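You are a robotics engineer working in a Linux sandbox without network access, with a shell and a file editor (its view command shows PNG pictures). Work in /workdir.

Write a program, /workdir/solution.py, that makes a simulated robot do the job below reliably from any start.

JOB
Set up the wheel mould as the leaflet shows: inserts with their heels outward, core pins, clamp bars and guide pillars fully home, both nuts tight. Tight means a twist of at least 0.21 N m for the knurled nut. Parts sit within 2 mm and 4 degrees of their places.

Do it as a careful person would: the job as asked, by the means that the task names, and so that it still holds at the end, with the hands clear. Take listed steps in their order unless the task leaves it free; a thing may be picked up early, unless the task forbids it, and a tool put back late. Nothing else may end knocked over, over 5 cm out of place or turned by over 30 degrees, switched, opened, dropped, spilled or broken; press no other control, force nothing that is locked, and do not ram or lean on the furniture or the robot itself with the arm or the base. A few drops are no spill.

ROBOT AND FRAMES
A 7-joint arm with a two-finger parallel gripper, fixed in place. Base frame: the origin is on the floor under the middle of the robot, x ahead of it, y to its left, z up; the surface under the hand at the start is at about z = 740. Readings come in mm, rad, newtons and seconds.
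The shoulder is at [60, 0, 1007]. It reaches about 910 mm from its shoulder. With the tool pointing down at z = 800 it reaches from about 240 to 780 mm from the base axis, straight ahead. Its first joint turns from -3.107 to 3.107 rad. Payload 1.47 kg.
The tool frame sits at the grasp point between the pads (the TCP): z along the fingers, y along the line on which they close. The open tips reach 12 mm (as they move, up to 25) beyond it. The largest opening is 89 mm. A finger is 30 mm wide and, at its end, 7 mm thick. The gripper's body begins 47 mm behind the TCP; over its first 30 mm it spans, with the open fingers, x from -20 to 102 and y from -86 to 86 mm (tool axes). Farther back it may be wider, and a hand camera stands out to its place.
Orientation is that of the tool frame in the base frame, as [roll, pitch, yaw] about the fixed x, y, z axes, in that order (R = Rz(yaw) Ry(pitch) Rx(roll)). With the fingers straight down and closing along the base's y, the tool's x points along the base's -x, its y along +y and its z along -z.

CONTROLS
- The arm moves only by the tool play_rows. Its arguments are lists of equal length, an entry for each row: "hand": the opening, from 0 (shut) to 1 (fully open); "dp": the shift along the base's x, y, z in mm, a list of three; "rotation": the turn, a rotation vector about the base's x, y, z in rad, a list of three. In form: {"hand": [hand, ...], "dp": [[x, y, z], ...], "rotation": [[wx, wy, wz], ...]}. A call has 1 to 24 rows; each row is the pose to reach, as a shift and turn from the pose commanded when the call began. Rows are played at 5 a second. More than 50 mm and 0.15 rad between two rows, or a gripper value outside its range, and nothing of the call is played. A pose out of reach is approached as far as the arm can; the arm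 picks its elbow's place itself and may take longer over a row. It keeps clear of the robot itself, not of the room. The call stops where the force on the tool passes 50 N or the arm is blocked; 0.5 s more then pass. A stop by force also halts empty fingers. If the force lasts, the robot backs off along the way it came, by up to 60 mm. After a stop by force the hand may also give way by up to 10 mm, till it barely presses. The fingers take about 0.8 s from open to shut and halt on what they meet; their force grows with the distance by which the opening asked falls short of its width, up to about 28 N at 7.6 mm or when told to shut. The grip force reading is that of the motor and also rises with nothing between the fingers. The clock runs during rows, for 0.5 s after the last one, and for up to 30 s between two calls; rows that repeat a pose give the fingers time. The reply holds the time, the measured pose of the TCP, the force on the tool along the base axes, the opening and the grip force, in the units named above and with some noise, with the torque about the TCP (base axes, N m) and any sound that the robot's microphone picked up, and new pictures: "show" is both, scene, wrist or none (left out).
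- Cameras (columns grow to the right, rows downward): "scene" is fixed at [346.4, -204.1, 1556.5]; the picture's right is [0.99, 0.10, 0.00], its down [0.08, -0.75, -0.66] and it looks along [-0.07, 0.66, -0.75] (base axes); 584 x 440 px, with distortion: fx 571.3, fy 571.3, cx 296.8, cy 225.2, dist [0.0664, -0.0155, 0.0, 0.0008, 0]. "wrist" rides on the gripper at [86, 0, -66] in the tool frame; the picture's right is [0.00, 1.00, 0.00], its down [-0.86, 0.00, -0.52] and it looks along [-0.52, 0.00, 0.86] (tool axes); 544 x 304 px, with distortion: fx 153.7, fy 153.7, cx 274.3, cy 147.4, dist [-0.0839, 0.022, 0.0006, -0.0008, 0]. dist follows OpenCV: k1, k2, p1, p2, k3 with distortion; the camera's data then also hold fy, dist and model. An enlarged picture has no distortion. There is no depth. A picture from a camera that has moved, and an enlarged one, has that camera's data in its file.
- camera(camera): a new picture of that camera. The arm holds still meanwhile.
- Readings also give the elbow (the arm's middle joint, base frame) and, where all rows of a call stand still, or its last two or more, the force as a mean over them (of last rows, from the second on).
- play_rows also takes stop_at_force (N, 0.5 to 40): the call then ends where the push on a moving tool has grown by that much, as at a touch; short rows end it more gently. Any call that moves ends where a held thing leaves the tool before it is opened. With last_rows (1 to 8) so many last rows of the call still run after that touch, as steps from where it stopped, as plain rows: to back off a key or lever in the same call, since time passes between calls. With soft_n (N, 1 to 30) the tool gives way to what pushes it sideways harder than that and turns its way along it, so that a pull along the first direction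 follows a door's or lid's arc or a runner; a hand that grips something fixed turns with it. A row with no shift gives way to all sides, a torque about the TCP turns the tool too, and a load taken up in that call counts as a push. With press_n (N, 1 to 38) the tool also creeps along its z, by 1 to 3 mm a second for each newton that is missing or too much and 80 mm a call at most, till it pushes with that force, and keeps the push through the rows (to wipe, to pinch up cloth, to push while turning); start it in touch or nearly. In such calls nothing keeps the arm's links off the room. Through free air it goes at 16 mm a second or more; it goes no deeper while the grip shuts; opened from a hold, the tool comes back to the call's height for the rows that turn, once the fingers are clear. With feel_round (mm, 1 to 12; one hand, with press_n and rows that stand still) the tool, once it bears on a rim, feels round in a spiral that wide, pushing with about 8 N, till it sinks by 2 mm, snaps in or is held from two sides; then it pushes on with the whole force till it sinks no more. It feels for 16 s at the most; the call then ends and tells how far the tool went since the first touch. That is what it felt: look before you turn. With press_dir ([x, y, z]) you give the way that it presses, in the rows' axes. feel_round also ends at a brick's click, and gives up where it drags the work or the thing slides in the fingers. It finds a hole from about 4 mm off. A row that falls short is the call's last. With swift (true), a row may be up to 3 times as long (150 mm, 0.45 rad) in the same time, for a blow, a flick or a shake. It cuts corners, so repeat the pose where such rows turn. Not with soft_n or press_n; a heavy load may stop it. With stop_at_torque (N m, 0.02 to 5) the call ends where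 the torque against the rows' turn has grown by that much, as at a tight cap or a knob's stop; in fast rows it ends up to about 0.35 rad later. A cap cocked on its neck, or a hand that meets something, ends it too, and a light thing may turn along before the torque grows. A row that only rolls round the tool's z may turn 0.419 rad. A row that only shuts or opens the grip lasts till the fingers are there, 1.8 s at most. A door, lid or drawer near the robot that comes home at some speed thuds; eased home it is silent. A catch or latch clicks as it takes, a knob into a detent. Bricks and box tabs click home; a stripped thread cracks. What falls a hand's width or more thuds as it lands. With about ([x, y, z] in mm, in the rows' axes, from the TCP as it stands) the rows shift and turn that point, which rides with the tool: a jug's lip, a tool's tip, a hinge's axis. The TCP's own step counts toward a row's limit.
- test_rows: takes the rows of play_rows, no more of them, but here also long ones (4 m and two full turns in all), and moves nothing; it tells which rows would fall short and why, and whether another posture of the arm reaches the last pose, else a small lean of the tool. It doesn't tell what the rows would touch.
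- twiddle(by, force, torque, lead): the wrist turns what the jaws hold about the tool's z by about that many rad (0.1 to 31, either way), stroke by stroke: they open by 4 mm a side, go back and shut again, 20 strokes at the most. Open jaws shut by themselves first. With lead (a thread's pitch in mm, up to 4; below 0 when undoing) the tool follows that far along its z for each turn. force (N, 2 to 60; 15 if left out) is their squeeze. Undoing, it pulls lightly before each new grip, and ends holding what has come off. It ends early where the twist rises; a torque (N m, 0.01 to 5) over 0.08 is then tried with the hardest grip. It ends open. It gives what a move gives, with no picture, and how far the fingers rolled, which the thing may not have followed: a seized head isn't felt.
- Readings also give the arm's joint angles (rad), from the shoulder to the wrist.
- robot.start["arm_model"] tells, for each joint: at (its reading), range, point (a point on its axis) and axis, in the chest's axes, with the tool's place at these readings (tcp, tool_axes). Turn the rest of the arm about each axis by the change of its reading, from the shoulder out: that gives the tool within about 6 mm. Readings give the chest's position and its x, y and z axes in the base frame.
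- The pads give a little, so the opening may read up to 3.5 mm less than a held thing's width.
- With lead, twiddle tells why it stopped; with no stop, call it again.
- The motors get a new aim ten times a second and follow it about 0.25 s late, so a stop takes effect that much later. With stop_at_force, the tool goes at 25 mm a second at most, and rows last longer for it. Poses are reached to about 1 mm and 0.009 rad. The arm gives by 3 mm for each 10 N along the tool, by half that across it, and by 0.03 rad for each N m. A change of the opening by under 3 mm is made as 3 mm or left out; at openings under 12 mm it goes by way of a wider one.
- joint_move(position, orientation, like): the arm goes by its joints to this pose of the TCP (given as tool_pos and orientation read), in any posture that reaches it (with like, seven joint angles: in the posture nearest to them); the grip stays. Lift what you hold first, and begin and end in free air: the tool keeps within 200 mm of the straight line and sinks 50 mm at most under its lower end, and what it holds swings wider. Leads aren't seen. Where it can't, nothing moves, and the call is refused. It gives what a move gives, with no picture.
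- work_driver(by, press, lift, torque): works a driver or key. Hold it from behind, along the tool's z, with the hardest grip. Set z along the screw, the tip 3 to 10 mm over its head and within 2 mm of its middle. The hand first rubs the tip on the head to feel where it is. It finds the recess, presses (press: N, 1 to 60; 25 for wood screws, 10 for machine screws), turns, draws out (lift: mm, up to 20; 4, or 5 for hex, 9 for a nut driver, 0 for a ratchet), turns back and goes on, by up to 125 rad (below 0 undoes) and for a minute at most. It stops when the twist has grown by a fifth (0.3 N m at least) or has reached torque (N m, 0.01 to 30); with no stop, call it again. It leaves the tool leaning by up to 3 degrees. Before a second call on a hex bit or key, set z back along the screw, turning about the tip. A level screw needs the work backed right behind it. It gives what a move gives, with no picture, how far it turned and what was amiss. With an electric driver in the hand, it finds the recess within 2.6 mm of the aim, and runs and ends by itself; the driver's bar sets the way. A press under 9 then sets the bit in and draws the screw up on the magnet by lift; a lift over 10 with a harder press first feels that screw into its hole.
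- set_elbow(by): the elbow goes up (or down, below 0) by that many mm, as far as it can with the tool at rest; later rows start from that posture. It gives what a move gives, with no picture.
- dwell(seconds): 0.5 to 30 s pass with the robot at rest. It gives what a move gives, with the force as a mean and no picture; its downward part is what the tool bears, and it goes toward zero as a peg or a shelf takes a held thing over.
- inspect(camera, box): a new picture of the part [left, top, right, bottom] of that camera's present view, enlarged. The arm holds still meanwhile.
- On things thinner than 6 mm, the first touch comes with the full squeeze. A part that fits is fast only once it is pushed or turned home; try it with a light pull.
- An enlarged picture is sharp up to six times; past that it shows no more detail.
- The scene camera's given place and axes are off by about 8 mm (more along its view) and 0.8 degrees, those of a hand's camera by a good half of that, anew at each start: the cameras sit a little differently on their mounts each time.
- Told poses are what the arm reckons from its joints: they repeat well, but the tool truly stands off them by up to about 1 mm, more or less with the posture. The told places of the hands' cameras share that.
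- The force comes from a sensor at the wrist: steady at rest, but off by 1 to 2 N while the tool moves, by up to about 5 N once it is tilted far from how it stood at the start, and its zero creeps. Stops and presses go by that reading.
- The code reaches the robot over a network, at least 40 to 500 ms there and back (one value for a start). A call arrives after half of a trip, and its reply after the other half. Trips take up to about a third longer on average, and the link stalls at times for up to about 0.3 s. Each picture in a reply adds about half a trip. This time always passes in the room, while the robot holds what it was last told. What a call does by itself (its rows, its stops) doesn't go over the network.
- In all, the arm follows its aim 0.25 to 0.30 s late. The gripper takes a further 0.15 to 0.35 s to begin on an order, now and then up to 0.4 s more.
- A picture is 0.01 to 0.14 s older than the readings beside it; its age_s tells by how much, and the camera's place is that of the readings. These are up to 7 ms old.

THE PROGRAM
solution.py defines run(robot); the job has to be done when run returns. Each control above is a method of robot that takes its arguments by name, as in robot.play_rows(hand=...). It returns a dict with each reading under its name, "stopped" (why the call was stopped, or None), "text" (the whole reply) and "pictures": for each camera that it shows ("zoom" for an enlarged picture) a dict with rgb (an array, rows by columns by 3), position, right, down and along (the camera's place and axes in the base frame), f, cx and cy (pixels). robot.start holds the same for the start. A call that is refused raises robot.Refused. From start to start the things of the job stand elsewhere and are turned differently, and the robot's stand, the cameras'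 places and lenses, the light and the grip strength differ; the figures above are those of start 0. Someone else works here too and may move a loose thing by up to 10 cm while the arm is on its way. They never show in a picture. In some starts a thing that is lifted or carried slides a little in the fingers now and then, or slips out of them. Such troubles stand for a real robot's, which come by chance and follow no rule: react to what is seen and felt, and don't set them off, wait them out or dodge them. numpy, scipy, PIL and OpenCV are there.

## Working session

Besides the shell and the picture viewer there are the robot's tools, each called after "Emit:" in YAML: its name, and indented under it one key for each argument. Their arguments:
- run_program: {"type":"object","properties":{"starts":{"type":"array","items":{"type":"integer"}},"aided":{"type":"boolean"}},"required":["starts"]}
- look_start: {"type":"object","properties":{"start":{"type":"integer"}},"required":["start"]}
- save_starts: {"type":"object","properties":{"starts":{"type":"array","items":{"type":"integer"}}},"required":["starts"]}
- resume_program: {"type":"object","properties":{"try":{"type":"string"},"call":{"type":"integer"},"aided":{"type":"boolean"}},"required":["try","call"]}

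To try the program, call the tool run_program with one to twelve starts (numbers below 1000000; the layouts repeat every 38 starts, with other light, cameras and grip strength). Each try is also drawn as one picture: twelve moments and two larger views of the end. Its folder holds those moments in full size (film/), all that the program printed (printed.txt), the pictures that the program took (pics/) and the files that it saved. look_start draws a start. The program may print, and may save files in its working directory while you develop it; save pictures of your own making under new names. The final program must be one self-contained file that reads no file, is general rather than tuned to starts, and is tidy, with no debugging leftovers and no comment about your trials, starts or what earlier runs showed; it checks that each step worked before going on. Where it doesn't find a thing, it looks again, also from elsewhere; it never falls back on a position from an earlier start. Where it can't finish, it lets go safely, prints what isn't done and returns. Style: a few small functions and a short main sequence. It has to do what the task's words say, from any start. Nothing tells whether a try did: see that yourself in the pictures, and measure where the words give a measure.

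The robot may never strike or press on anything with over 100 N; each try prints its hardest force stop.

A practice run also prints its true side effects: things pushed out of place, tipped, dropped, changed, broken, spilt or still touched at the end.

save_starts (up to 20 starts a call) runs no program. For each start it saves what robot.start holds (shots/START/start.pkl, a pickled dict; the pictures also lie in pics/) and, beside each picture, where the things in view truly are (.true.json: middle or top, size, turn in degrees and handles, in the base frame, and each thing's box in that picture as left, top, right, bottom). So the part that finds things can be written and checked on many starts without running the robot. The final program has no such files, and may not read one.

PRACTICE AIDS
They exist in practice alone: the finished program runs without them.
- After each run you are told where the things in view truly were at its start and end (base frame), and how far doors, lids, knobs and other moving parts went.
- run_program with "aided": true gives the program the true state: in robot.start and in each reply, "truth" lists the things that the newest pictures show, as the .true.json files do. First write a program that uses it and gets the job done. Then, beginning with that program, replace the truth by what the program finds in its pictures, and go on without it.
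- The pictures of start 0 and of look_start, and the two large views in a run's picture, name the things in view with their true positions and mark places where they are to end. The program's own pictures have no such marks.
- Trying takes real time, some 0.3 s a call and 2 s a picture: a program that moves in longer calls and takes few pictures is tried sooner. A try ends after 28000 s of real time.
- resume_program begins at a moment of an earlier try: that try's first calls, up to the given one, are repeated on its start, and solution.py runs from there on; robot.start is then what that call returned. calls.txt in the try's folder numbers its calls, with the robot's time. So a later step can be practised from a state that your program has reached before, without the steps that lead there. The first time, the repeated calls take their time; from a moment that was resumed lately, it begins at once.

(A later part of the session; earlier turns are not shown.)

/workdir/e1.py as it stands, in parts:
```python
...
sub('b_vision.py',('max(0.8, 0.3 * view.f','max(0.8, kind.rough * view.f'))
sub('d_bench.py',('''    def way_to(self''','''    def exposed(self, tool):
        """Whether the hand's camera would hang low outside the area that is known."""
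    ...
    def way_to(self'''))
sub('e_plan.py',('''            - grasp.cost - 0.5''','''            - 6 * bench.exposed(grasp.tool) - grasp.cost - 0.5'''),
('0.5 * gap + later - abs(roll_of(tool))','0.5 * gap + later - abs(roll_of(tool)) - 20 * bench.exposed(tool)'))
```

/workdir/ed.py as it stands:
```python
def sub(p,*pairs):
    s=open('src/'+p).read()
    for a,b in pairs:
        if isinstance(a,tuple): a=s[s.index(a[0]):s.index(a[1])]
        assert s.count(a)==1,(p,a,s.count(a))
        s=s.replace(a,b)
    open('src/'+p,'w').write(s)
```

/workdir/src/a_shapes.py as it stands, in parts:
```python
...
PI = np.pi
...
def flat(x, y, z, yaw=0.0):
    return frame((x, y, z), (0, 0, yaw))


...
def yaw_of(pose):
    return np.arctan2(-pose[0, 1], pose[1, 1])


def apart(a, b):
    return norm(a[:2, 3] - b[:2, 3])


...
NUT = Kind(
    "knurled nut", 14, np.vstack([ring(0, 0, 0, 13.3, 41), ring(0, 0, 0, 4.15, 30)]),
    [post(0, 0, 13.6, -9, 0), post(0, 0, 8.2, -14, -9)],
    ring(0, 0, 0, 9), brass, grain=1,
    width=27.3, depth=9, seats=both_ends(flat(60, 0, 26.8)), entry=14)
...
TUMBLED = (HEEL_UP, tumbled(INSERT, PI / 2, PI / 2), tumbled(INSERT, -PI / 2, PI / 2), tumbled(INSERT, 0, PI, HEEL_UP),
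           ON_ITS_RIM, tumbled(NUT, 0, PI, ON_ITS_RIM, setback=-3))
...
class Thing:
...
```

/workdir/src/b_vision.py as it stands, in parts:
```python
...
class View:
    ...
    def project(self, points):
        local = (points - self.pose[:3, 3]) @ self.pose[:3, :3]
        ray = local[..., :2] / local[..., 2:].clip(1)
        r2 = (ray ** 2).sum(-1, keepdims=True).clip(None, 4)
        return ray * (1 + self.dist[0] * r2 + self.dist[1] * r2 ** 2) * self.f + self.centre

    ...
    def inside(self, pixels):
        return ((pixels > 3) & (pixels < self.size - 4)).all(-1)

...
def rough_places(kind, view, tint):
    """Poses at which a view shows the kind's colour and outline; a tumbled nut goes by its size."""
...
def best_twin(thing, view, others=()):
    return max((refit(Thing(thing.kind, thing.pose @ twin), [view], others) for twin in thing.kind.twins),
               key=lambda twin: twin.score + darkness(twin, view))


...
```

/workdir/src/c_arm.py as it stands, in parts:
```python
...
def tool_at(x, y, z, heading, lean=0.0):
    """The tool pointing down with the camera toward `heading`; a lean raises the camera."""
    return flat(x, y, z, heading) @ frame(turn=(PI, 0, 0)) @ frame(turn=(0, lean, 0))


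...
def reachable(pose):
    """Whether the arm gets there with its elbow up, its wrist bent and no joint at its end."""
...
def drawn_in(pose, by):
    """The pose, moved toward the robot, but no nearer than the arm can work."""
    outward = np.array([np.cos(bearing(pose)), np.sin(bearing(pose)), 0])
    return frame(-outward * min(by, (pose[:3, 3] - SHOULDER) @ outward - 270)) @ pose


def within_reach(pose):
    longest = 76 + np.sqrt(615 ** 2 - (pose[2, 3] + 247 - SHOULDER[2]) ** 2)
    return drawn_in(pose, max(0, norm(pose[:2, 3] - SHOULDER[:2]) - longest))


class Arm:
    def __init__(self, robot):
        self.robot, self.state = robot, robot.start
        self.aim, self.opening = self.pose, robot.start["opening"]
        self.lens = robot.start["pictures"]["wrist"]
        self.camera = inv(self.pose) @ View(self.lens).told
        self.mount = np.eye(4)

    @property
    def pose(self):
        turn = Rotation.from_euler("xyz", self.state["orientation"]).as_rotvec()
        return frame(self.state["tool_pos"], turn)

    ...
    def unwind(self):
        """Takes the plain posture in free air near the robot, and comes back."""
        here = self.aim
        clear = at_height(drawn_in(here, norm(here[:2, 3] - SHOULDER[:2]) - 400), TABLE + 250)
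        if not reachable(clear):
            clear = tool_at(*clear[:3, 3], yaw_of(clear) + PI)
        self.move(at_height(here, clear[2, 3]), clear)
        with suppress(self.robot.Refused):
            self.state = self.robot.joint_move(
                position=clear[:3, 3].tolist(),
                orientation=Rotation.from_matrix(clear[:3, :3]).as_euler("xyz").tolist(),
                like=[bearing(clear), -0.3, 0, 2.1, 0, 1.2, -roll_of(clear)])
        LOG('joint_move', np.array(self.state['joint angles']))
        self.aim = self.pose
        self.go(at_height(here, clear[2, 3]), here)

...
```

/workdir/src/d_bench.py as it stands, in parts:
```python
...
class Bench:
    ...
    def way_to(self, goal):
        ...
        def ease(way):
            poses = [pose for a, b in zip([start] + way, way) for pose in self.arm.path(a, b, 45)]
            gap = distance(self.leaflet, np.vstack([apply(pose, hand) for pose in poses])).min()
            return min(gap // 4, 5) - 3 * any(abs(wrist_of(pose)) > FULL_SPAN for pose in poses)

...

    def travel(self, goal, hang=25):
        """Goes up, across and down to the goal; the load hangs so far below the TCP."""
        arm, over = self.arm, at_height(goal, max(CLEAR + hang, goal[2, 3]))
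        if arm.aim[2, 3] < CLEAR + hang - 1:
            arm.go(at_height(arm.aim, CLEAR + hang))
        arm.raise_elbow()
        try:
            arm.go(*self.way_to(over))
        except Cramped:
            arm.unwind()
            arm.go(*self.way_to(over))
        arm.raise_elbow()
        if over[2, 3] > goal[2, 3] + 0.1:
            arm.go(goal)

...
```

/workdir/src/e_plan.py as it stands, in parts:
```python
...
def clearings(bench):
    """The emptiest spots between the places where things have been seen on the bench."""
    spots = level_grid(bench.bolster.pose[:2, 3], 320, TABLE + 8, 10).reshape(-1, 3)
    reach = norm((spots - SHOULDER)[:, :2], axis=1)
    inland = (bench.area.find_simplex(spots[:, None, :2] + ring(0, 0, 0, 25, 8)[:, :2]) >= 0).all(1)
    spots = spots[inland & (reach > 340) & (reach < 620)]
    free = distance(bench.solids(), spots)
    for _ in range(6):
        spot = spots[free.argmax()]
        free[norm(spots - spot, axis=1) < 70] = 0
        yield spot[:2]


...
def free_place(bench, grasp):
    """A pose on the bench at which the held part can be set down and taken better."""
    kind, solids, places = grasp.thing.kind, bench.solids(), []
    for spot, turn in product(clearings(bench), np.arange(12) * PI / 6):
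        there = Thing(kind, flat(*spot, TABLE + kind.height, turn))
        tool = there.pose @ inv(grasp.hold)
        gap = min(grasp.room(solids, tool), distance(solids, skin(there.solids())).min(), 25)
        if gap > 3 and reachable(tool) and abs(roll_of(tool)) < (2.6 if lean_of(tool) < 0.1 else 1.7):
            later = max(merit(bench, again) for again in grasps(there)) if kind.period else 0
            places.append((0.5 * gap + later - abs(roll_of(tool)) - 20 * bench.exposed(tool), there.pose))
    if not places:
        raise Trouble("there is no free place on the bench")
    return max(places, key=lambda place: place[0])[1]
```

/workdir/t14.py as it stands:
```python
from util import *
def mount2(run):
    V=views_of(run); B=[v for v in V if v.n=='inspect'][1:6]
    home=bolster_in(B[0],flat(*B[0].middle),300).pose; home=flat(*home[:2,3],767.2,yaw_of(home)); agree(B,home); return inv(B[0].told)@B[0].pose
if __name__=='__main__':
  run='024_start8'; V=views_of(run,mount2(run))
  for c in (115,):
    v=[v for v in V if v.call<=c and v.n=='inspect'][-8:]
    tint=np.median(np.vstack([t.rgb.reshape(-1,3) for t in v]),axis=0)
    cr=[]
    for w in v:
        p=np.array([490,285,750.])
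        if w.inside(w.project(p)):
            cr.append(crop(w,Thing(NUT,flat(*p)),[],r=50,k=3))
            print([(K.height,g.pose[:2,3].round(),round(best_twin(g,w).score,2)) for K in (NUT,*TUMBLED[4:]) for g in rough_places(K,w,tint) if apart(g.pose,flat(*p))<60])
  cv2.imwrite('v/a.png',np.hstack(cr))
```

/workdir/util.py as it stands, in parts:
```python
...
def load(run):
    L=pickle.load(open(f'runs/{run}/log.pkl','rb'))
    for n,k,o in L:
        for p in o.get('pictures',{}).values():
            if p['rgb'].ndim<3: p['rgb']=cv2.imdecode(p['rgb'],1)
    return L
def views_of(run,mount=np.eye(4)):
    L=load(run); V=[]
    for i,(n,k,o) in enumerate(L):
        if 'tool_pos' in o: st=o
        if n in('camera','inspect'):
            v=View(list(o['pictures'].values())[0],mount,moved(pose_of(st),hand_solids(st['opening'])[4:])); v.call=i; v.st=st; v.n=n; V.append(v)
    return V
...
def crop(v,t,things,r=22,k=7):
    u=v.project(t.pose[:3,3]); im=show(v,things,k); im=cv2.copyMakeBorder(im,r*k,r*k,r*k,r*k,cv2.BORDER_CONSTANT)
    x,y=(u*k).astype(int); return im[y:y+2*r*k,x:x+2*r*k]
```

View /workdir/v/a.png

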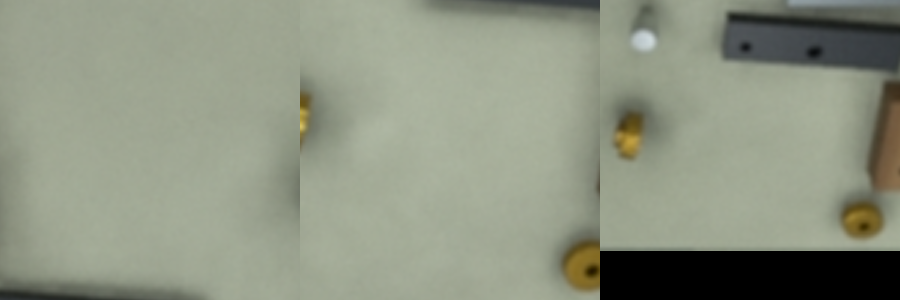

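```bash
cd /workdir; python3 - <<'E'
from ed import sub
sub('c_arm.py',('''class Arm:''','''def plumb(pose):
    """The pose without its lean, drawn in as far as that needs."""
    return within_reach(tool_at(*pose[:3, 3], yaw_of(pose) + PI))


class Arm:'''),
('clear = tool_at(*clear[:3, 3], yaw_of(clear) + PI)','clear = plumb(clear)'))
sub('d_bench.py',
(('            return min(gap // 4, 5)','    def travel('),
'''            return min(gap // 4, 5) - min(3, sum(not reachable(pose) for pose in poses))

        detours = [[drawn_in(start, by), drawn_in(goal, by), goal] for by in (70, 150, 250)]
        return max([[goal], *detours, [plumb(start), plumb(goal), goal]], key=ease)

'''))
sub('e_plan.py',('for _ in range(6):\n        spot = spots','for _ in range(20):\n        spot = spots'),
('free[norm(spots - spot, axis=1) < 70] = 0','free[norm(spots - spot, axis=1) < 55] = 0'),
('''    for spot, turn in product(clearings(bench), np.arange(12) * PI / 6):
''','''    for (rank, spot), turn in product(enumerate(clearings(bench)), np.arange(12) * PI / 6):
        if rank > 6 and places:
            break
'''))
E
sh b.sh; cat > t16.py <<'E'
from t14 import *
run='024_start8'; V=views_of(run,mount2(run))
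v=[v for v in V if v.call<=115 and v.n=='inspect'][-8:]
tint=np.median(np.vstack([t.rgb.reshape(-1,3) for t in v]),axis=0); cr=[]
for w in v:
    p=np.array([418,237,750.])
    if w.inside(w.project(p)):
        cr.append(crop(w,Thing(NUT,flat(*p)),[],r=25,k=6))
        print([(K.height,g.pose[:2,3].round(),round(best_twin(g,w).score,2)) for K in (NUT,*TUMBLED[4:]) for g in rough_places(K,w,tint) if apart(g.pose,flat(*p))<40])
w=[v for v in V if v.call in(203,204,205,206) and v.n=='inspect'][0]; cr.append(cv2.resize(w.rgb[...,::-1],(536,300)))
cv2.imwrite('v/a.png',np.hstack(cr))
L=load(run)
for i in (93,94,96): print(L[i][2]['tool_pos'])
E
OMP_NUM_THREADS=1 python3 t16.py | sed 's/np.float64//g; s/array//g'; grep -E "^\[(8[0-9]|9[0-9]|11[0-9])\]" runs/024_start8/log.txt | cut -c1-140
```

```text
1394 solution.py
[]
[]
[((14.000000000000002), ([430., 239.]), (0.39))]
[436.6, 249.3, 770.4]
[436.6, 249.3, 770.4]
[437.0, 249.1, 864.5]
[80] sight 0.85 [ 0.3  -3.06] 0.01
[81] GRASP tumbled knurled nut 27.2 True [418.3 235.3] -0.04 0.61
[85] sight 0.82 [-0.72 -0.37] 0.0
[88] aside [ 197.93 -155.63] -0.06 0.61
[93] set True 6.5
[96] SETUP DONE
[115] follow 0.95 [-0.2  -0.   -0.37]
[115] survey 14 ['pin0.81', 'pin0.80', 'bar0.80', 'nut0.73']
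[115] NUTS [('knurled nut', 14, np.float64(0.73))]
[118] sight 0.9 [ 0.47 -0.31] 0.0
[119] GRASP tumbled knurled nut 14.0 False [590.54 293.66] -0.51 0.0
```

View /workdir/v/a.png

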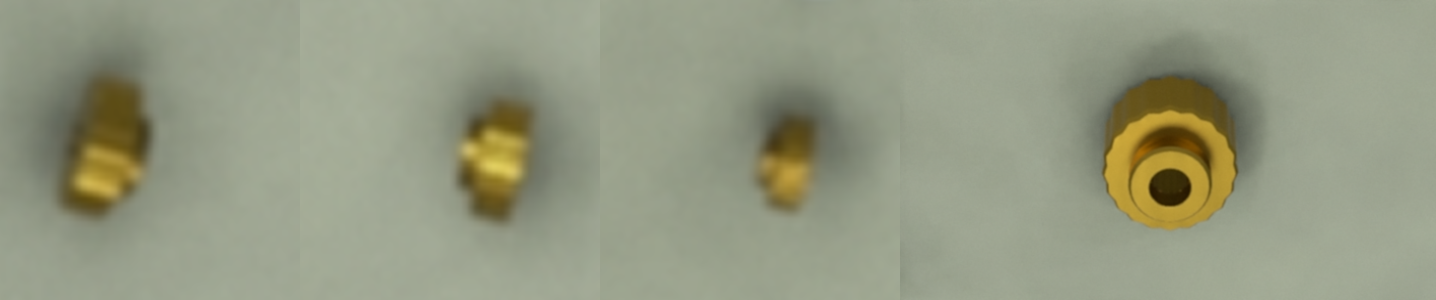

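```bash
cd /workdir && ls && cat b.sh && wc -l src/*.py && cat src/a_shapes.py
```

```text
D0.pkl
__pycache__
b.sh
c.py
cal.pkl
dev.py
dk.py
e1.py
ed.py
exp.py
exp1.py
exp2.py
exp3.py
lay.py
lib0.py
m1.py
m2.py
m3.py
mont.py
o1.txt
o2.txt
pics
rows.pkl
runs
s.sh
shots
solution.py
src
src_013
src_016
src_019
st.py
start0
t1.py
t10.py
t11.py
t12.py
t13.py
t14.py
t15.py
t16.py
t2.py
t3.py
t4.py
t5.py
t6.py
t7.py
t8.py
t9.py
t9n.py
util.py
v
vis0.py
cd /workdir && cat src/*.py dev.py > solution.py && python3 -m py_compile solution.py && wc -l solution.py
  312 src/a_shapes.py
  265 src/b_vision.py
  177 src/c_arm.py
  216 src/d_bench.py
  129 src/e_plan.py
  268 src/f_job.py
 1367 total
"""Sets up the wheel mould: inserts, core pins, clamp bars, nuts, guide pillars.

Lengths are in mm and poses are 4 x 4 matrices in the base frame. A part's own
frame has its origin on its top face, on the axis of its hole, with z up.
"""
from contextlib import suppress
from dataclasses import dataclass
from itertools import combinations, cycle, product

import cv2
import numpy as np
from numpy.linalg import inv, norm
from scipy.optimize import least_squares
from scipy.spatial import Delaunay
from scipy.spatial.transform import Rotation

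PI = np.pi
TABLE = 740.0       # height of the bench top
CLEAR = 824.0       # height at which a thing passes over all parts
LOOKOUT = 900.0     # height of the TCP for a look at a part and its neighbours


# ---------------------------------------------------------------- geometry

def frame(at=(0, 0, 0), turn=(0, 0, 0)):
    pose = np.eye(4)
    pose[:3, :3] = Rotation.from_rotvec(turn).as_matrix()
    pose[:3, 3] = at
    return pose


def flat(x, y, z, yaw=0.0):
    return frame((x, y, z), (0, 0, yaw))


def raised(pose, by):
    return flat(0, 0, by) @ pose


def at_height(pose, z):
    return raised(pose, z - pose[2, 3])


def apply(pose, points):
    return np.asarray(points, float) @ pose[:3, :3].T + pose[:3, 3]


def rotvec(pose):
    return Rotation.from_matrix(pose[:3, :3]).as_rotvec()


def yaw_of(pose):
    return np.arctan2(-pose[0, 1], pose[1, 1])


def apart(a, b):
    return norm(a[:2, 3] - b[:2, 3])


def wrap(angle):
    return (angle + PI) % (2 * PI) - PI


def around(pose, x, y, z=(0,)):
    """The corners of a box about a pose."""
    return apply(pose, [(a, b, c) for a in (-x, x) for b in (-y, y) for c in z])


def line(a, b, step=2.5):
    """Edge samples: rows of point and tangent."""
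    a, b = np.array(a, float), np.array(b, float)
    count = max(2, int(norm(b - a) / step))
    share = (np.arange(count)[:, None] + 1) / (count + 1)
    return np.hstack([a + (b - a) * share, np.tile((b - a) / norm(b - a), (count, 1))])


def chain(corners, z, step=2.5):
    return np.vstack([line((*a, z), (*b, z), step) for a, b in zip(corners, corners[1:])])


def rect(x0, x1, y0, y1, z, step=2.5):
    return chain([(x0, y0), (x1, y0), (x1, y1), (x0, y1), (x0, y0)], z, step)


def ring(x, y, z, radius, count=24):
    t = np.arange(count) * 2 * PI / count
    cos, sin, nil = np.cos(t), np.sin(t), np.zeros(count)
    return np.stack([x + radius * cos, y + radius * sin, z + nil, -sin, cos, nil], 1)


def block(x0, x1, y0, y1, z0, z1, corner=0.0):
    """A solid: its pose, its half sizes and the radius of its upright corners."""
    low, high = np.array([x0, y0, z0], float), np.array([x1, y1, z1], float)
    return frame((low + high) / 2), abs(high - low) / 2, corner


def post(x, y, radius, z0, z1):
    return block(x - radius, x + radius, y - radius, y + radius, z0, z1, radius)


def moved(pose, solids):
    return [(pose @ at, half, corner) for at, half, corner in solids]


def distance(solids, points):
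    """Signed distance from each point to the nearest solid."""
    nearest = np.full(points.shape[:-1], 1e3)
    for at, half, corner in solids:
        out = abs((points - at[:3, 3]) @ at[:3, :3]) - half + (corner, corner, 0)
        x, y, z = out[..., 0], out[..., 1], out[..., 2]
        side = np.hypot(x.clip(0), y.clip(0)) + np.maximum(x, y).clip(None, 0) - corner
        nearest = np.minimum(
            nearest, np.hypot(side.clip(0), z.clip(0)) + np.maximum(side, z).clip(None, 0))
    return nearest


def skin(solids):
    """Points spread over the faces of block-shaped solids."""
    points = []
    for at, half, _ in solids:
        step = max(6, half.min() / 1.5)
        axes = [np.linspace(-h, h, int(2 * h / step) + 2) for h in half]
        grid = np.stack(np.meshgrid(*axes), -1).reshape(-1, 3)
        points.append(apply(at, grid[(abs(grid) >= half - 1e-6).any(1)]))
    return np.vstack(points)


# ---------------------------------------------------------------- the things

@dataclass(eq=False)
class Kind:
    name: str
    height: float
    edges: np.ndarray       # those at z = 0 outline the top face
    solids: list
    patch: np.ndarray = None  # points of the top face at which the colour is read
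    colour: callable = None   # test of red, green and blue, relative to the bench top
    period: float = 0.0     # turn after which the top face looks alike; 0 if round
    grain: float = 1.0      # mm per pixel of the search
    rough: float = 0.3      # by which its edges may stray from those listed
    width: float = 0.0      # between the fingers
    depth: float = 0.0      # of the fingertips below the top face
    seats: tuple = ()       # poses in the bolster's frame
    entry: float = 0.0      # height over its seat at which the part first meets it
    twins: tuple = (np.eye(4),)     # turns after which its outline is the same
    mark: np.ndarray = None   # points of a dark mark that tells the twins apart
    upright: "Kind" = None    # for a part that has fallen, what it is when it stands right
    better: tuple = ()      # the kinds that it becomes by a turn about y, each with its pose
    setback: float = 7.0    # of the fingers from its middle, to keep them off the bench after that turn

    @property
    def part(self):
        return self.upright or self


def both_ends(*seats):
    return tuple(flat(0, 0, 0, turn) @ seat for seat in seats for turn in (0, PI))


def bolster_edges():
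    edges = [rect(-99.9, 99.9, -61.7, 61.7, 0, 5), rect(-7.7, 7.7, -44.9, 44.9, 12.8, 5),
             ring(0, 0, 12.8, 4.4, 12)]
    for s in (1, -1):
        edges += [ring(85.1 * s, 44.2 * s, 0, 7.95), ring(60 * s, 0, 26.7, 2.85, 10)]
        edges += [chain([(10 * s, 8.4 * t), (50.5 * s, 8.4 * t), (50.5 * s, 45.6 * t),
                         (10 * s, 45.6 * t)], 0, 4) for t in (1, -1)]
    return np.vstack(edges)


def insert_edges():
    h = 17.75
    return np.vstack(
        [rect(-h, h, -h, h, 0), ring(0, 0, 0, 14.1, 36), ring(0, 0, -4.7, 4.05, 12),
         line((-17.5, 1.25, 0), (-14.3, 1.25, 0), 1), line((-17.5, -1.25, 0), (-14.3, -1.25, 0), 1),
         chain([(h, -h), (23.8, -h), (23.8, h), (h, h)], -12), rect(-h, 23.8, -h, h, -26, 5)])


def on_its_side(kind, *ends):
    """A fallen pin or pillar; the origin is at its middle, and x points to its foot."""
    half, radius = kind.height / 2, kind.width / 2
    tops = [frame((-end * half, 0, 0), (0, -end * PI / 2, 0)) for end in ends]
    return Kind(f"fallen {kind.name}", radius, rect(-half, half, -radius, radius, 0), moved(tops[0], kind.solids),
                period=2 * PI, width=kind.width, depth=8, upright=kind, better=[(kind, top) for top in tops])


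def insert_wireframe():
    profile = [(-18, -24.3), (-18, 0), (18, 0), (18, -12), (24, -12), (24, -24.3)]
    edges = [ring(0, 0, 0, 14.1, 36), rect(-16.8, 22.8, -16.8, 16.8, -26)]
    for (x, z), (next_x, next_z) in zip(profile, profile[1:] + profile[:1]):
        edges += [line((x, -18, z), (x, 18, z))]
        edges += [line((x, y, z), (next_x, y, next_z)) for y in (-18, 18)]
    return np.vstack(edges)


def nut_wireframe():
    return np.vstack([ring(0, 0, z, radius, int(3 * radius))
                      for z, radius in [(-0.3, 13.6), (-8.7, 13.6), (-14, 8.2), (0, 4.2), (-14, 4.2)]])


def tumbled(kind, yaw, pitch, by_way_of=None, **more):
    """An insert or a nut on another face; the origin is at the middle of the top of its bounding box."""
    turn = frame(turn=(0, pitch, 0)) @ flat(0, 0, 0, yaw)
    points, tangents = np.hsplit(insert_wireframe() if kind is INSERT else nut_wireframe(), 2)
    size = np.ptp(apply(turn, points), axis=0)
    rest = frame(size * (0.5, 0.5, 0) - apply(turn, points).max(0)) @ turn
    better = (by_way_of, rest @ inv(by_way_of.better[0][1])) if by_way_of else (kind, rest)
    return Kind(f"tumbled {kind.name}", size[2], np.hstack([apply(rest, points), apply(turn, tangents)]).round(3),
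                moved(rest, kind.solids), ring(0, 0, 0, 8), kind.colour, period=2 * PI, grain=1.6, rough=0.5,
                width=size[1], depth=max(10, size[2] - 10), upright=kind, better=[better], **more)


def turns(count):
    return tuple(flat(0, 0, 0, 2 * PI * k / count) for k in range(count))


def brass(r, g, b):
    return (b < 0.64 * g) & (r < 1.5 * g)


def copper(r, g, b):
    return r > 1.08 * g and 0.55 * g < b < 0.95 * g


def steel(r, g, b):
    return g > 0.45 and r < 1.15 * g and b > 1.03 * g


BOLSTER = Kind(
    "bolster", 27.2, bolster_edges(),
    [block(-100, 100, -61.7, 61.7, -27.2, 0), block(-7.7, 7.7, -45, 45, 0, 12.8),
     post(60, 0, 4, 0, 26.7), post(-60, 0, 4, 0, 26.7), post(60, -38, 3, 0, 9.5),
     post(-60, 38, 3, 0, 9.5)],
    rect(-90, 90, -55, 55, 0, 20), lambda r, g, b: g > 0.25 and b > g, period=PI, grain=2.5)
HOLDER = Kind(
    "pin holder", 20, np.vstack([rect(-36, 36, -36, 36, 0, 4)] + [
        ring(x, y, 0, 4.6, 12) for x in (-18, 18) for y in (-18, 18)]),
    [block(-36, 36, -36, 36, -20, 0)],
    ring(0, 0, 0, 10), lambda r, g, b: r > 1.15 * g > 1.2 * b, period=PI / 2, grain=2)
LEAFLET = Kind("leaflet", 0, rect(-210, 210, 0, 297, 0, 10), [block(-230, 230, 0, 305, -240, 0)])
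INSERT = Kind(
    "insert", 26, insert_edges(),
    [block(-17.75, 17.75, -17.75, 17.75, -26, 0), block(17, 23.8, -17.75, 17.75, -26, -12)],
    ring(0, 0, 0, 16), copper, period=PI / 2, grain=1.2,
    width=35.6, depth=10, seats=both_ends(flat(26.1, 27, 12.8), flat(26.1, -27, 12.8)), entry=26,
    twins=turns(4), mark=line((-17, 0, 0), (-15, 0, 0), 0.6))
PIN = Kind(
    "core pin", 30, ring(0, 0, 0, 6.03, 40),
    [post(0, 0, 7, -15, 0), post(0, 0, 4, -30, -15)],
    ring(0, 0, 0, 3), steel, grain=0.7,
    width=14, depth=8, seats=both_ends(flat(26.1, 27, 23.2), flat(26.1, -27, 23.2)), entry=15)
BAR = Kind(
    "clamp bar", 12, np.vstack([rect(-15.5, 9.8, -49.8, 49.8, 0, 4), ring(0, 0, 0, 4.7),
                                ring(0, -38, 0, 3.45, 20)]),
    [block(-15.5, 9.8, -49.8, 49.8, -12, 0)],
    rect(-11, -7, -40, 40, 0, 10), lambda r, g, b: g < 0.7 and b > 1.03 * g, period=2 * PI,
    grain=1.6, width=25.4, depth=6, seats=both_ends(flat(60, 0, 12.8)), entry=26,
    twins=(np.eye(4), flat(-5.7, 0, 0, PI)))
NUT = Kind(
    "knurled nut", 14, np.vstack([ring(0, 0, 0, 13.3, 41), ring(0, 0, 0, 4.15, 30)]),
    [post(0, 0, 13.6, -9, 0), post(0, 0, 8.2, -14, -9)],
    ring(0, 0, 0, 9), brass, grain=1,
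    width=27.3, depth=9, seats=both_ends(flat(60, 0, 26.8)), entry=14)
PILLAR = Kind(
    "guide pillar", 70, ring(0, 0, 0, 6.8, 40),
    [post(0, 0, 8, -70, 0)],
    ring(0, 0, 0, 3.5), steel, grain=0.7,
    width=16, depth=22, seats=both_ends(flat(85.1, 44.2, 46.9)), entry=23)
STEPS = (INSERT, PIN, BAR, NUT, PILLAR)
LYING = (on_its_side(PIN, 1), on_its_side(PILLAR, 1, -1))
HEEL_UP = tumbled(INSERT, 0, -PI / 2)
ON_ITS_RIM = tumbled(NUT, 0, PI / 2, twins=turns(24))
TUMBLED = (HEEL_UP, tumbled(INSERT, PI / 2, PI / 2), tumbled(INSERT, -PI / 2, PI / 2), tumbled(INSERT, 0, PI, HEEL_UP),
           ON_ITS_RIM, tumbled(NUT, 0, PI, ON_ITS_RIM, setback=-3))
UPTURNED = Kind(
    "upturned core pin", 15, np.vstack([ring(0, 0, 0, 6.9, 40), ring(0, 0, 15, 3.2, 24)]),
    [post(0, 0, 7, -15, 0), post(0, 0, 4, 0, 15)],
    ring(0, 0, 0, 5.4), steel, grain=0.7, width=14, depth=8, upright=PIN)


@dataclass(eq=False)
class Thing:
    kind: Kind
    pose: np.ndarray
    score: float = 1.0      # share of its edges that the pictures bear out

    def solids(self):
        return moved(self.pose, self.kind.solids)

    def bounds(self, margin=8):
        return around(self.pose, *abs(self.kind.edges[:, :2]).max(0) + margin, z=(0, -self.kind.height))


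SHOULDER = np.array([60.0, 0.0, 1007.0])
UPPER_ARM, FOREARM, FULL_SPAN = 297.7, 351.2, 632.0
FULL_OPENING = 88.8


def tip_length(opening):
    """How far the fingertips reach beyond the TCP; the fingers swing on 55 mm links."""
    return np.sqrt(55 ** 2 - (opening / 2 - 8.9) ** 2) - 30.6


def hand_solids(opening):
    tip, gap = tip_length(opening), opening / 2
    solids = [block(-22, 22, -50, 50, -77, -47), block(-40, 40, -60, 60, -150, -77),
              block(70, 104, -20, 20, -85, -47), block(-80, -40, -25, 25, -150, -90)]
    for s in (1, -1):
        solids += [block(-15, 15, s * gap, s * (gap + 7), tip - 8, tip),
                   block(-15, 15, s * gap, s * (gap + 12.5), tip - 43, tip - 8),
                   block(-23, 23, s * gap, s * (gap + 24), tip - 55, tip - 43),
                   block(-23, 23, s * min(gap, 20), s * max(gap + 44, 58), -77, tip - 55)]
    return solids
```

```bash
cd /workdir && cat src/b_vision.py
```

```text
# ---------------------------------------------------------------- seeing

CLOSE = (5, 3, 1.5, 0.7, 0.4)   # reaches of a fit in a close picture


class View:
    """A picture and its camera. `mount` corrects the camera's told pose, `blind` hides."""

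    def __init__(self, picture, mount=np.eye(4), blind=()):
        self.told = np.eye(4)
        self.told[:3] = np.transpose([picture[k] for k in ("right", "down", "along", "position")])
        self.pose, self.blind = self.told @ mount, list(blind)
        self.f, self.centre = picture["f"], np.array([picture["cx"], picture["cy"]])
        self.dist = picture.get("dist", (0, 0))
        self.rgb = picture["rgb"]
        self.image = cv2.GaussianBlur(self.rgb.astype(np.float32), (0, 0), 0.7)
        self.size = np.array(self.rgb.shape[1::-1])

    @property
    def middle(self):
        """The point of the bench top at which the camera looks."""
        return self.pose[:3, 3] + self.pose[:3, 2] * (TABLE - self.pose[2, 3]) / self.pose[2, 2]

    def project(self, points):
        local = (points - self.pose[:3, 3]) @ self.pose[:3, :3]
        ray = local[..., :2] / local[..., 2:].clip(1)
        r2 = (ray ** 2).sum(-1, keepdims=True).clip(None, 4)
        return ray * (1 + self.dist[0] * r2 + self.dist[1] * r2 ** 2) * self.f + self.centre

    def rays(self, pixels):
        lens = np.array([[self.f, 0, self.centre[0]], [0, self.f, self.centre[1]], [0, 0, 1]])
        local = cv2.undistortPoints(np.reshape(pixels, (-1, 1, 2)), lens, np.r_[self.dist[:2], 0.0, 0])
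        rays = np.insert(local[:, 0], 2, 1, axis=1) @ self.pose[:3, :3].T
        return rays / norm(rays, axis=1, keepdims=True)

    def inside(self, pixels):
        return ((pixels > 3) & (pixels < self.size - 4)).all(-1)

    def sample(self, pixels):
        return cv2.remap(self.image, pixels.clip(-9, 9999).astype(np.float32), None,
                         cv2.INTER_LINEAR, borderMode=cv2.BORDER_REPLICATE)

    def sees(self, points, solids=()):
        rays = self.pose[:3, 3] - points
        length = norm(rays, axis=1, keepdims=True)
        rays, shown = rays / length, self.inside(self.project(points))
        near = points[:, None] + rays[:, None] * np.geomspace(2, 70, 18)[:, None]
        far = points[:, None] + rays[:, None] * (length - np.arange(45, 150, 4)).clip(2)[..., None]
        return shown & (distance(solids, near).min(1) > -0.3) & (distance(self.blind, far).min(1) > 0)

    def edges_near(self, pixels, normals, reach):
        """Offset along each normal to the nearest clear edge, NaN where there is none."""
        steps = np.arange(-reach - 1.5, reach + 1.6, 0.5)
        across = pixels[:, None] + normals[:, None] * steps[:, None]
        along = (normals[:, ::-1] * (1.5, -1.5))[:, None]
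        profile = sum(self.sample(across + k * along) for k in (-1, 0, 1)) / 3
        slope = norm(profile[:, 2:] - profile[:, :-2], axis=2)
        before, here, after, steps = slope[:, :-2], slope[:, 1:-1], slope[:, 2:], steps[2:-2]
        peak = (here >= before) & (here > after) & (here > 3.5)
        merit = peak * np.sqrt(here.clip(None, 30)) * np.exp(-(steps / reach) ** 2)
        best = np.arange(len(pixels)), merit.argmax(1)
        bend = (before - 2 * here + after)[best].clip(None, -1e-6)
        return np.where(peak[best], steps[best[1]] + 0.25 * (before - after)[best] / bend, np.nan)

    def match(self, edges, pose, reach):
        """Pairs model edges with picture edges at most `reach` mm away."""
        points = apply(pose, edges[:, :3])
        pixels = self.project(points)
        tangents = self.project(points + 0.1 * edges[:, 3:] @ pose[:3, :3].T) - pixels
        normals = tangents[:, ::-1] * (1, -1) / norm(tangents, axis=1, keepdims=True).clip(1e-9)
        scale = self.f / norm(pose[:3, 3] - self.pose[:3, 3])
        return pixels, normals, self.edges_near(pixels, normals, max(2.0, reach * scale))

    def colour(self, pose, points):
        return np.median(self.sample(self.project(apply(pose, points[None, :, :3])))[0], axis=0)


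def shifted(pose, by):
    return pose @ frame(by[:3], by[3:6])


def fit(kind, pose, views, spread, others=(), reaches=(3, 1.5, 0.7), mount=None):
    """Lays a kind's edges on those of the views, starting from `pose`.

    `spread` tells how far the pose may be off, as shifts and turns in its own axes. With
    `mount`, the spread of the camera's seat on the hand, the views' cameras are fitted too.
    """
    spread = np.concatenate([spread, () if mount is None else mount])
    cameras, x = [view.pose for view in views], np.zeros(len(spread))

    def place(x):
        if mount is not None:
            for view, camera in zip(views, cameras):
                view.pose = shifted(camera, (x * spread)[6:])
        return shifted(pose, x * spread)

    def misses(x):
        at = place(x)
        return np.concatenate([((view.project(apply(at, points)) - pixels) * normals).sum(1)
                               for view, points, pixels, normals in pairs])

    solids = moved(pose, kind.solids) + list(others)
    shown = [(view, kind.edges[view.sees(apply(pose, kind.edges[:, :3]), solids)]) for view in views]
    total = sum(len(edges) for _, edges in shown)
    if total < 0.3 * len(kind.edges):
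        return Thing(kind, pose, 0.0)
    for reach in reaches:
        pairs = []
        for view, edges in shown:
            if len(edges):
                pixels, normals, off = view.match(edges, place(x), reach)
                ok = ~np.isnan(off)
                pairs.append((view, edges[ok, :3], (pixels + normals * off[:, None])[ok], normals[ok]))
        slopes = np.stack([(misses(x + 1e-3 * e) - misses(x)) / 1e-3 for e in np.eye(len(x))], 1)
        miss = misses(x)
        if len(miss) < 8:
            return Thing(kind, pose, 0.0)
        for _ in range(8):
            noise = max(0.35, 1.5 * np.median(abs(miss)))
            weighted = slopes.T / (noise ** 2 + miss ** 2) / 4
            step = -np.linalg.solve(weighted @ slopes + np.eye(len(x)), weighted @ miss + x)
            x, miss = x + step, miss + slopes @ step
    tolerance = np.concatenate([
        np.full(len(points), max(0.8, kind.rough * view.f / norm(pose[:3, 3] - view.pose[:3, 3])))
        for view, points, _, _ in pairs])
    return Thing(kind, place(x), (abs(miss) < tolerance).sum() / total)


def level_grid(centre, span, z, grain):
    steps = np.arange(-span, span, grain)
    x, y = np.meshgrid(centre[0] + steps, centre[1] + steps)
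    return np.stack([x, y, np.full_like(x, z)], -1)


def edge_field(view, grid):
    """The view's edge directions, as doubled angles, at the points of a grid."""
    pixels = view.project(grid)
    image = cv2.GaussianBlur(view.sample(pixels), (0, 0), 0.7)
    slope = cv2.Sobel(image, cv2.CV_32F, 1, 0) + 1j * cv2.Sobel(image, cv2.CV_32F, 0, 1)
    field = (slope ** 2).sum(-1) * view.inside(pixels)
    return (field / (abs(field) + 30 ** 2)).astype(np.complex64)


def likely_places(kind, view, z, centre, span, count):
    """Poses near `centre` at which the outline of the kind's top face shows best."""
    grain, top = kind.grain, kind.edges[kind.edges[:, 2] == 0]
    grid = level_grid(centre, span, z, grain)
    field = edge_field(view, grid)
    half = int(norm(top[:, :2], axis=1).max() / grain) + 2
    yaws = np.linspace(0, kind.period, max(1, int(kind.period * half / 2.5)), endpoint=False)
    best, best_yaw = np.zeros(field.shape, np.float32), np.zeros(field.shape)
    for yaw in yaws:
        spots = (top[:, 0] + 1j * top[:, 1]) * np.exp(1j * yaw) / grain
        kernel = np.zeros((2 * half + 1,) * 2, complex)
        np.add.at(kernel, (np.rint(spots.imag).astype(int) + half, np.rint(spots.real).astype(int) + half),
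                  -((top[:, 3] + 1j * top[:, 4]) * np.exp(1j * yaw)) ** 2 / len(top))
        score = sum(cv2.filter2D(part(field), -1, part(kernel), borderType=cv2.BORDER_CONSTANT)
                    for part in (np.real, np.imag))
        best_yaw[score > best] = yaw
        best = np.maximum(best, score)
    peaks = np.argwhere((best == cv2.dilate(best, np.ones((9, 9)))) & (best > 0.25))
    peaks = sorted(map(tuple, peaks), key=lambda peak: -best[peak])[:count]
    return [Thing(kind, flat(*grid[peak], best_yaw[peak]), best[peak]) for peak in peaks]


def blobs(view, mask, grid):
    """The points of a grid that lie in a mask of the picture, blob by blob."""
    pixels = view.project(grid).clip(-9, 9999).astype(np.float32)
    shown = cv2.remap(mask.astype(np.uint8), pixels, None, cv2.INTER_NEAREST)
    count, labels = cv2.connectedComponents(cv2.morphologyEx(shown, cv2.MORPH_OPEN, np.ones((3, 3))))
    return [grid[labels == label, :2] for label in range(1, count)]


def rough_places(kind, view, tint):
    """Poses at which a view shows the kind's colour and outline; a tumbled nut goes by its size."""
    if kind.upright is NUT:
        grid = level_grid(view.middle, 300, TABLE + kind.height / 2, 1)
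        return [Thing(kind, flat(*blob.mean(0), TABLE + kind.height))
                for blob in blobs(view, brass(*np.moveaxis(view.image / tint, 2, 0)), grid) if 300 < len(blob) < 1000]
    return [guess for guess in likely_places(kind, view, TABLE + kind.height, view.middle, 300, 40)
            if guess.score > 0.35 and kind.colour(*view.colour(guess.pose, kind.patch) / tint)]


def lying_in(view, tint, centre, span, others):
    """Pins and pillars on their sides. They mirror the bench, but for a steely band on top."""
    _, green, blue = np.moveaxis(view.image / tint, 2, 0)
    steely = (blue > 1.02 * green + 0.02).astype(np.uint8)
    for at, (x, y, z), _ in others + view.blind:
        corners = view.project(around(at, x + 1, y + 1, (-z, z))).clip(-9999, 9999)
        cv2.fillConvexPoly(steely, cv2.convexHull(corners.astype(np.int32)), 0)
    for band in blobs(view, steely, level_grid(centre, span, TABLE + 11, 0.7)):
        axes = np.linalg.eigh(np.cov(band.T))[1]
        across, along = ((band - band.mean(0)) @ axes).T
        middle = (along.min() + along.max()) / 2
        foot = axes[:, 1] * np.copysign(1, middle)
        for kind in LYING:
            misfit = abs(np.ptp(along) - kind.upright.height)
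            if misfit < 6 and 1.2 < across.std() < kind.width / 4:
                x, y = band.mean(0) + middle * axes[:, 1]
                yield Thing(kind, flat(x, y, TABLE + kind.height, np.arctan2(foot[1], foot[0])), 1 - misfit / 15)


def refit(thing, views, others=(), slack=3.0):
    """The thing, standing as before, laid on its edges in the views."""
    spread = (slack, slack, 0, 0, 0, 0.05 if thing.kind.period else 0)
    return fit(thing.kind, thing.pose, views, spread, others, (slack, slack / 2, 0.7))


def darkness(thing, view):
    """How much darker the thing is where it should bear its mark than to either side."""
    if thing.kind.mark is None:
        return 1.0
    mark, *sides = (view.colour(thing.pose @ flat(0, y, 0), thing.kind.mark)[0] for y in (0, -4, 4))
    return max(0, 1 - mark / max(min(sides), 1))


def best_twin(thing, view, others=()):
    return max((refit(Thing(thing.kind, thing.pose @ twin), [view], others) for twin in thing.kind.twins),
               key=lambda twin: twin.score + darkness(twin, view))


def confirmed(thing, view):
    return thing.score > (0.65 if thing.kind in TUMBLED else 0.55) and darkness(thing, view) > 0.12


def feature_points(views):
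    """Points in space that show in two of the views."""
    sift, seen, points = cv2.SIFT_create(contrastThreshold=0.015), [], [np.zeros((0, 3))]
    for view in views:
        marks, looks = sift.detectAndCompute(cv2.cvtColor(view.rgb, cv2.COLOR_RGB2GRAY), None)
        if len(marks) > 2:
            seen.append((view.pose[:3, 3], view.rays([mark.pt for mark in marks]), looks))
    for (a, rays_a, looks_a), (b, rays_b, looks_b) in combinations(seen, 2):
        pairs = [one for one, two in cv2.BFMatcher().knnMatch(looks_a, looks_b, 2)
                 if one.distance < 0.8 * two.distance]
        u, w = rays_a[[pair.queryIdx for pair in pairs]], rays_b[[pair.trainIdx for pair in pairs]]
        across = np.cross(u, w)
        sine2 = (across ** 2).sum(1).clip(1e-9)
        s, t = ((np.cross(b - a, ray) * across).sum(1) / sine2 for ray in (w, u))
        near, far = a + u * s[:, None], b + w * t[:, None]
        points.append(near[(norm(near - far, axis=1) < 0.008 * s) & (t > 120) & (sine2 > 0.01)])
    return np.vstack(points)


def find_leaflet(views):
    """The leaflet stands in the steep, sloping plane on which most feature points lie."""
    points = feature_points(views)
    points = points[(points[:, 2] > TABLE + 30) & (points[:, 2] < TABLE + 300)]
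    if len(points) < 25:
        return None
    trios = points[np.random.default_rng(0).integers(len(points), size=(3, 2000))]
    normals = np.cross(trios[1] - trios[0], trios[2] - trios[0])
    normals /= norm(normals, axis=1, keepdims=True).clip(1e-9)
    on = abs(normals @ points.T - (normals * trios[0]).sum(1, keepdims=True)) < 4
    face = points[on[(on.sum(1) * (abs(abs(normals[:, 2]) - 0.45) < 0.2)).argmax()]]
    normal = np.linalg.svd(face - face.mean(0), full_matrices=False)[2][2]
    normal *= np.sign(normal[2])
    pose = flat(*face.mean(0), np.arctan2(normal[0], -normal[1])) @ frame(turn=(np.arccos(normal[2]), 0, 0))
    pose = pose @ flat(0, (TABLE - pose[2, 3]) / pose[2, 1], 0)
    left, right = np.percentile(apply(inv(pose), face)[:, 0], (5, 95))
    shifts = np.linspace(right - 210, left + 210, 40)
    return max((fit(LEAFLET, pose @ flat(shift, 0, 0), views, (2, 2, 2, 0.01, 0.01, 0), reaches=(4, 2))
                for shift in shifts), key=lambda found: found.score)
```

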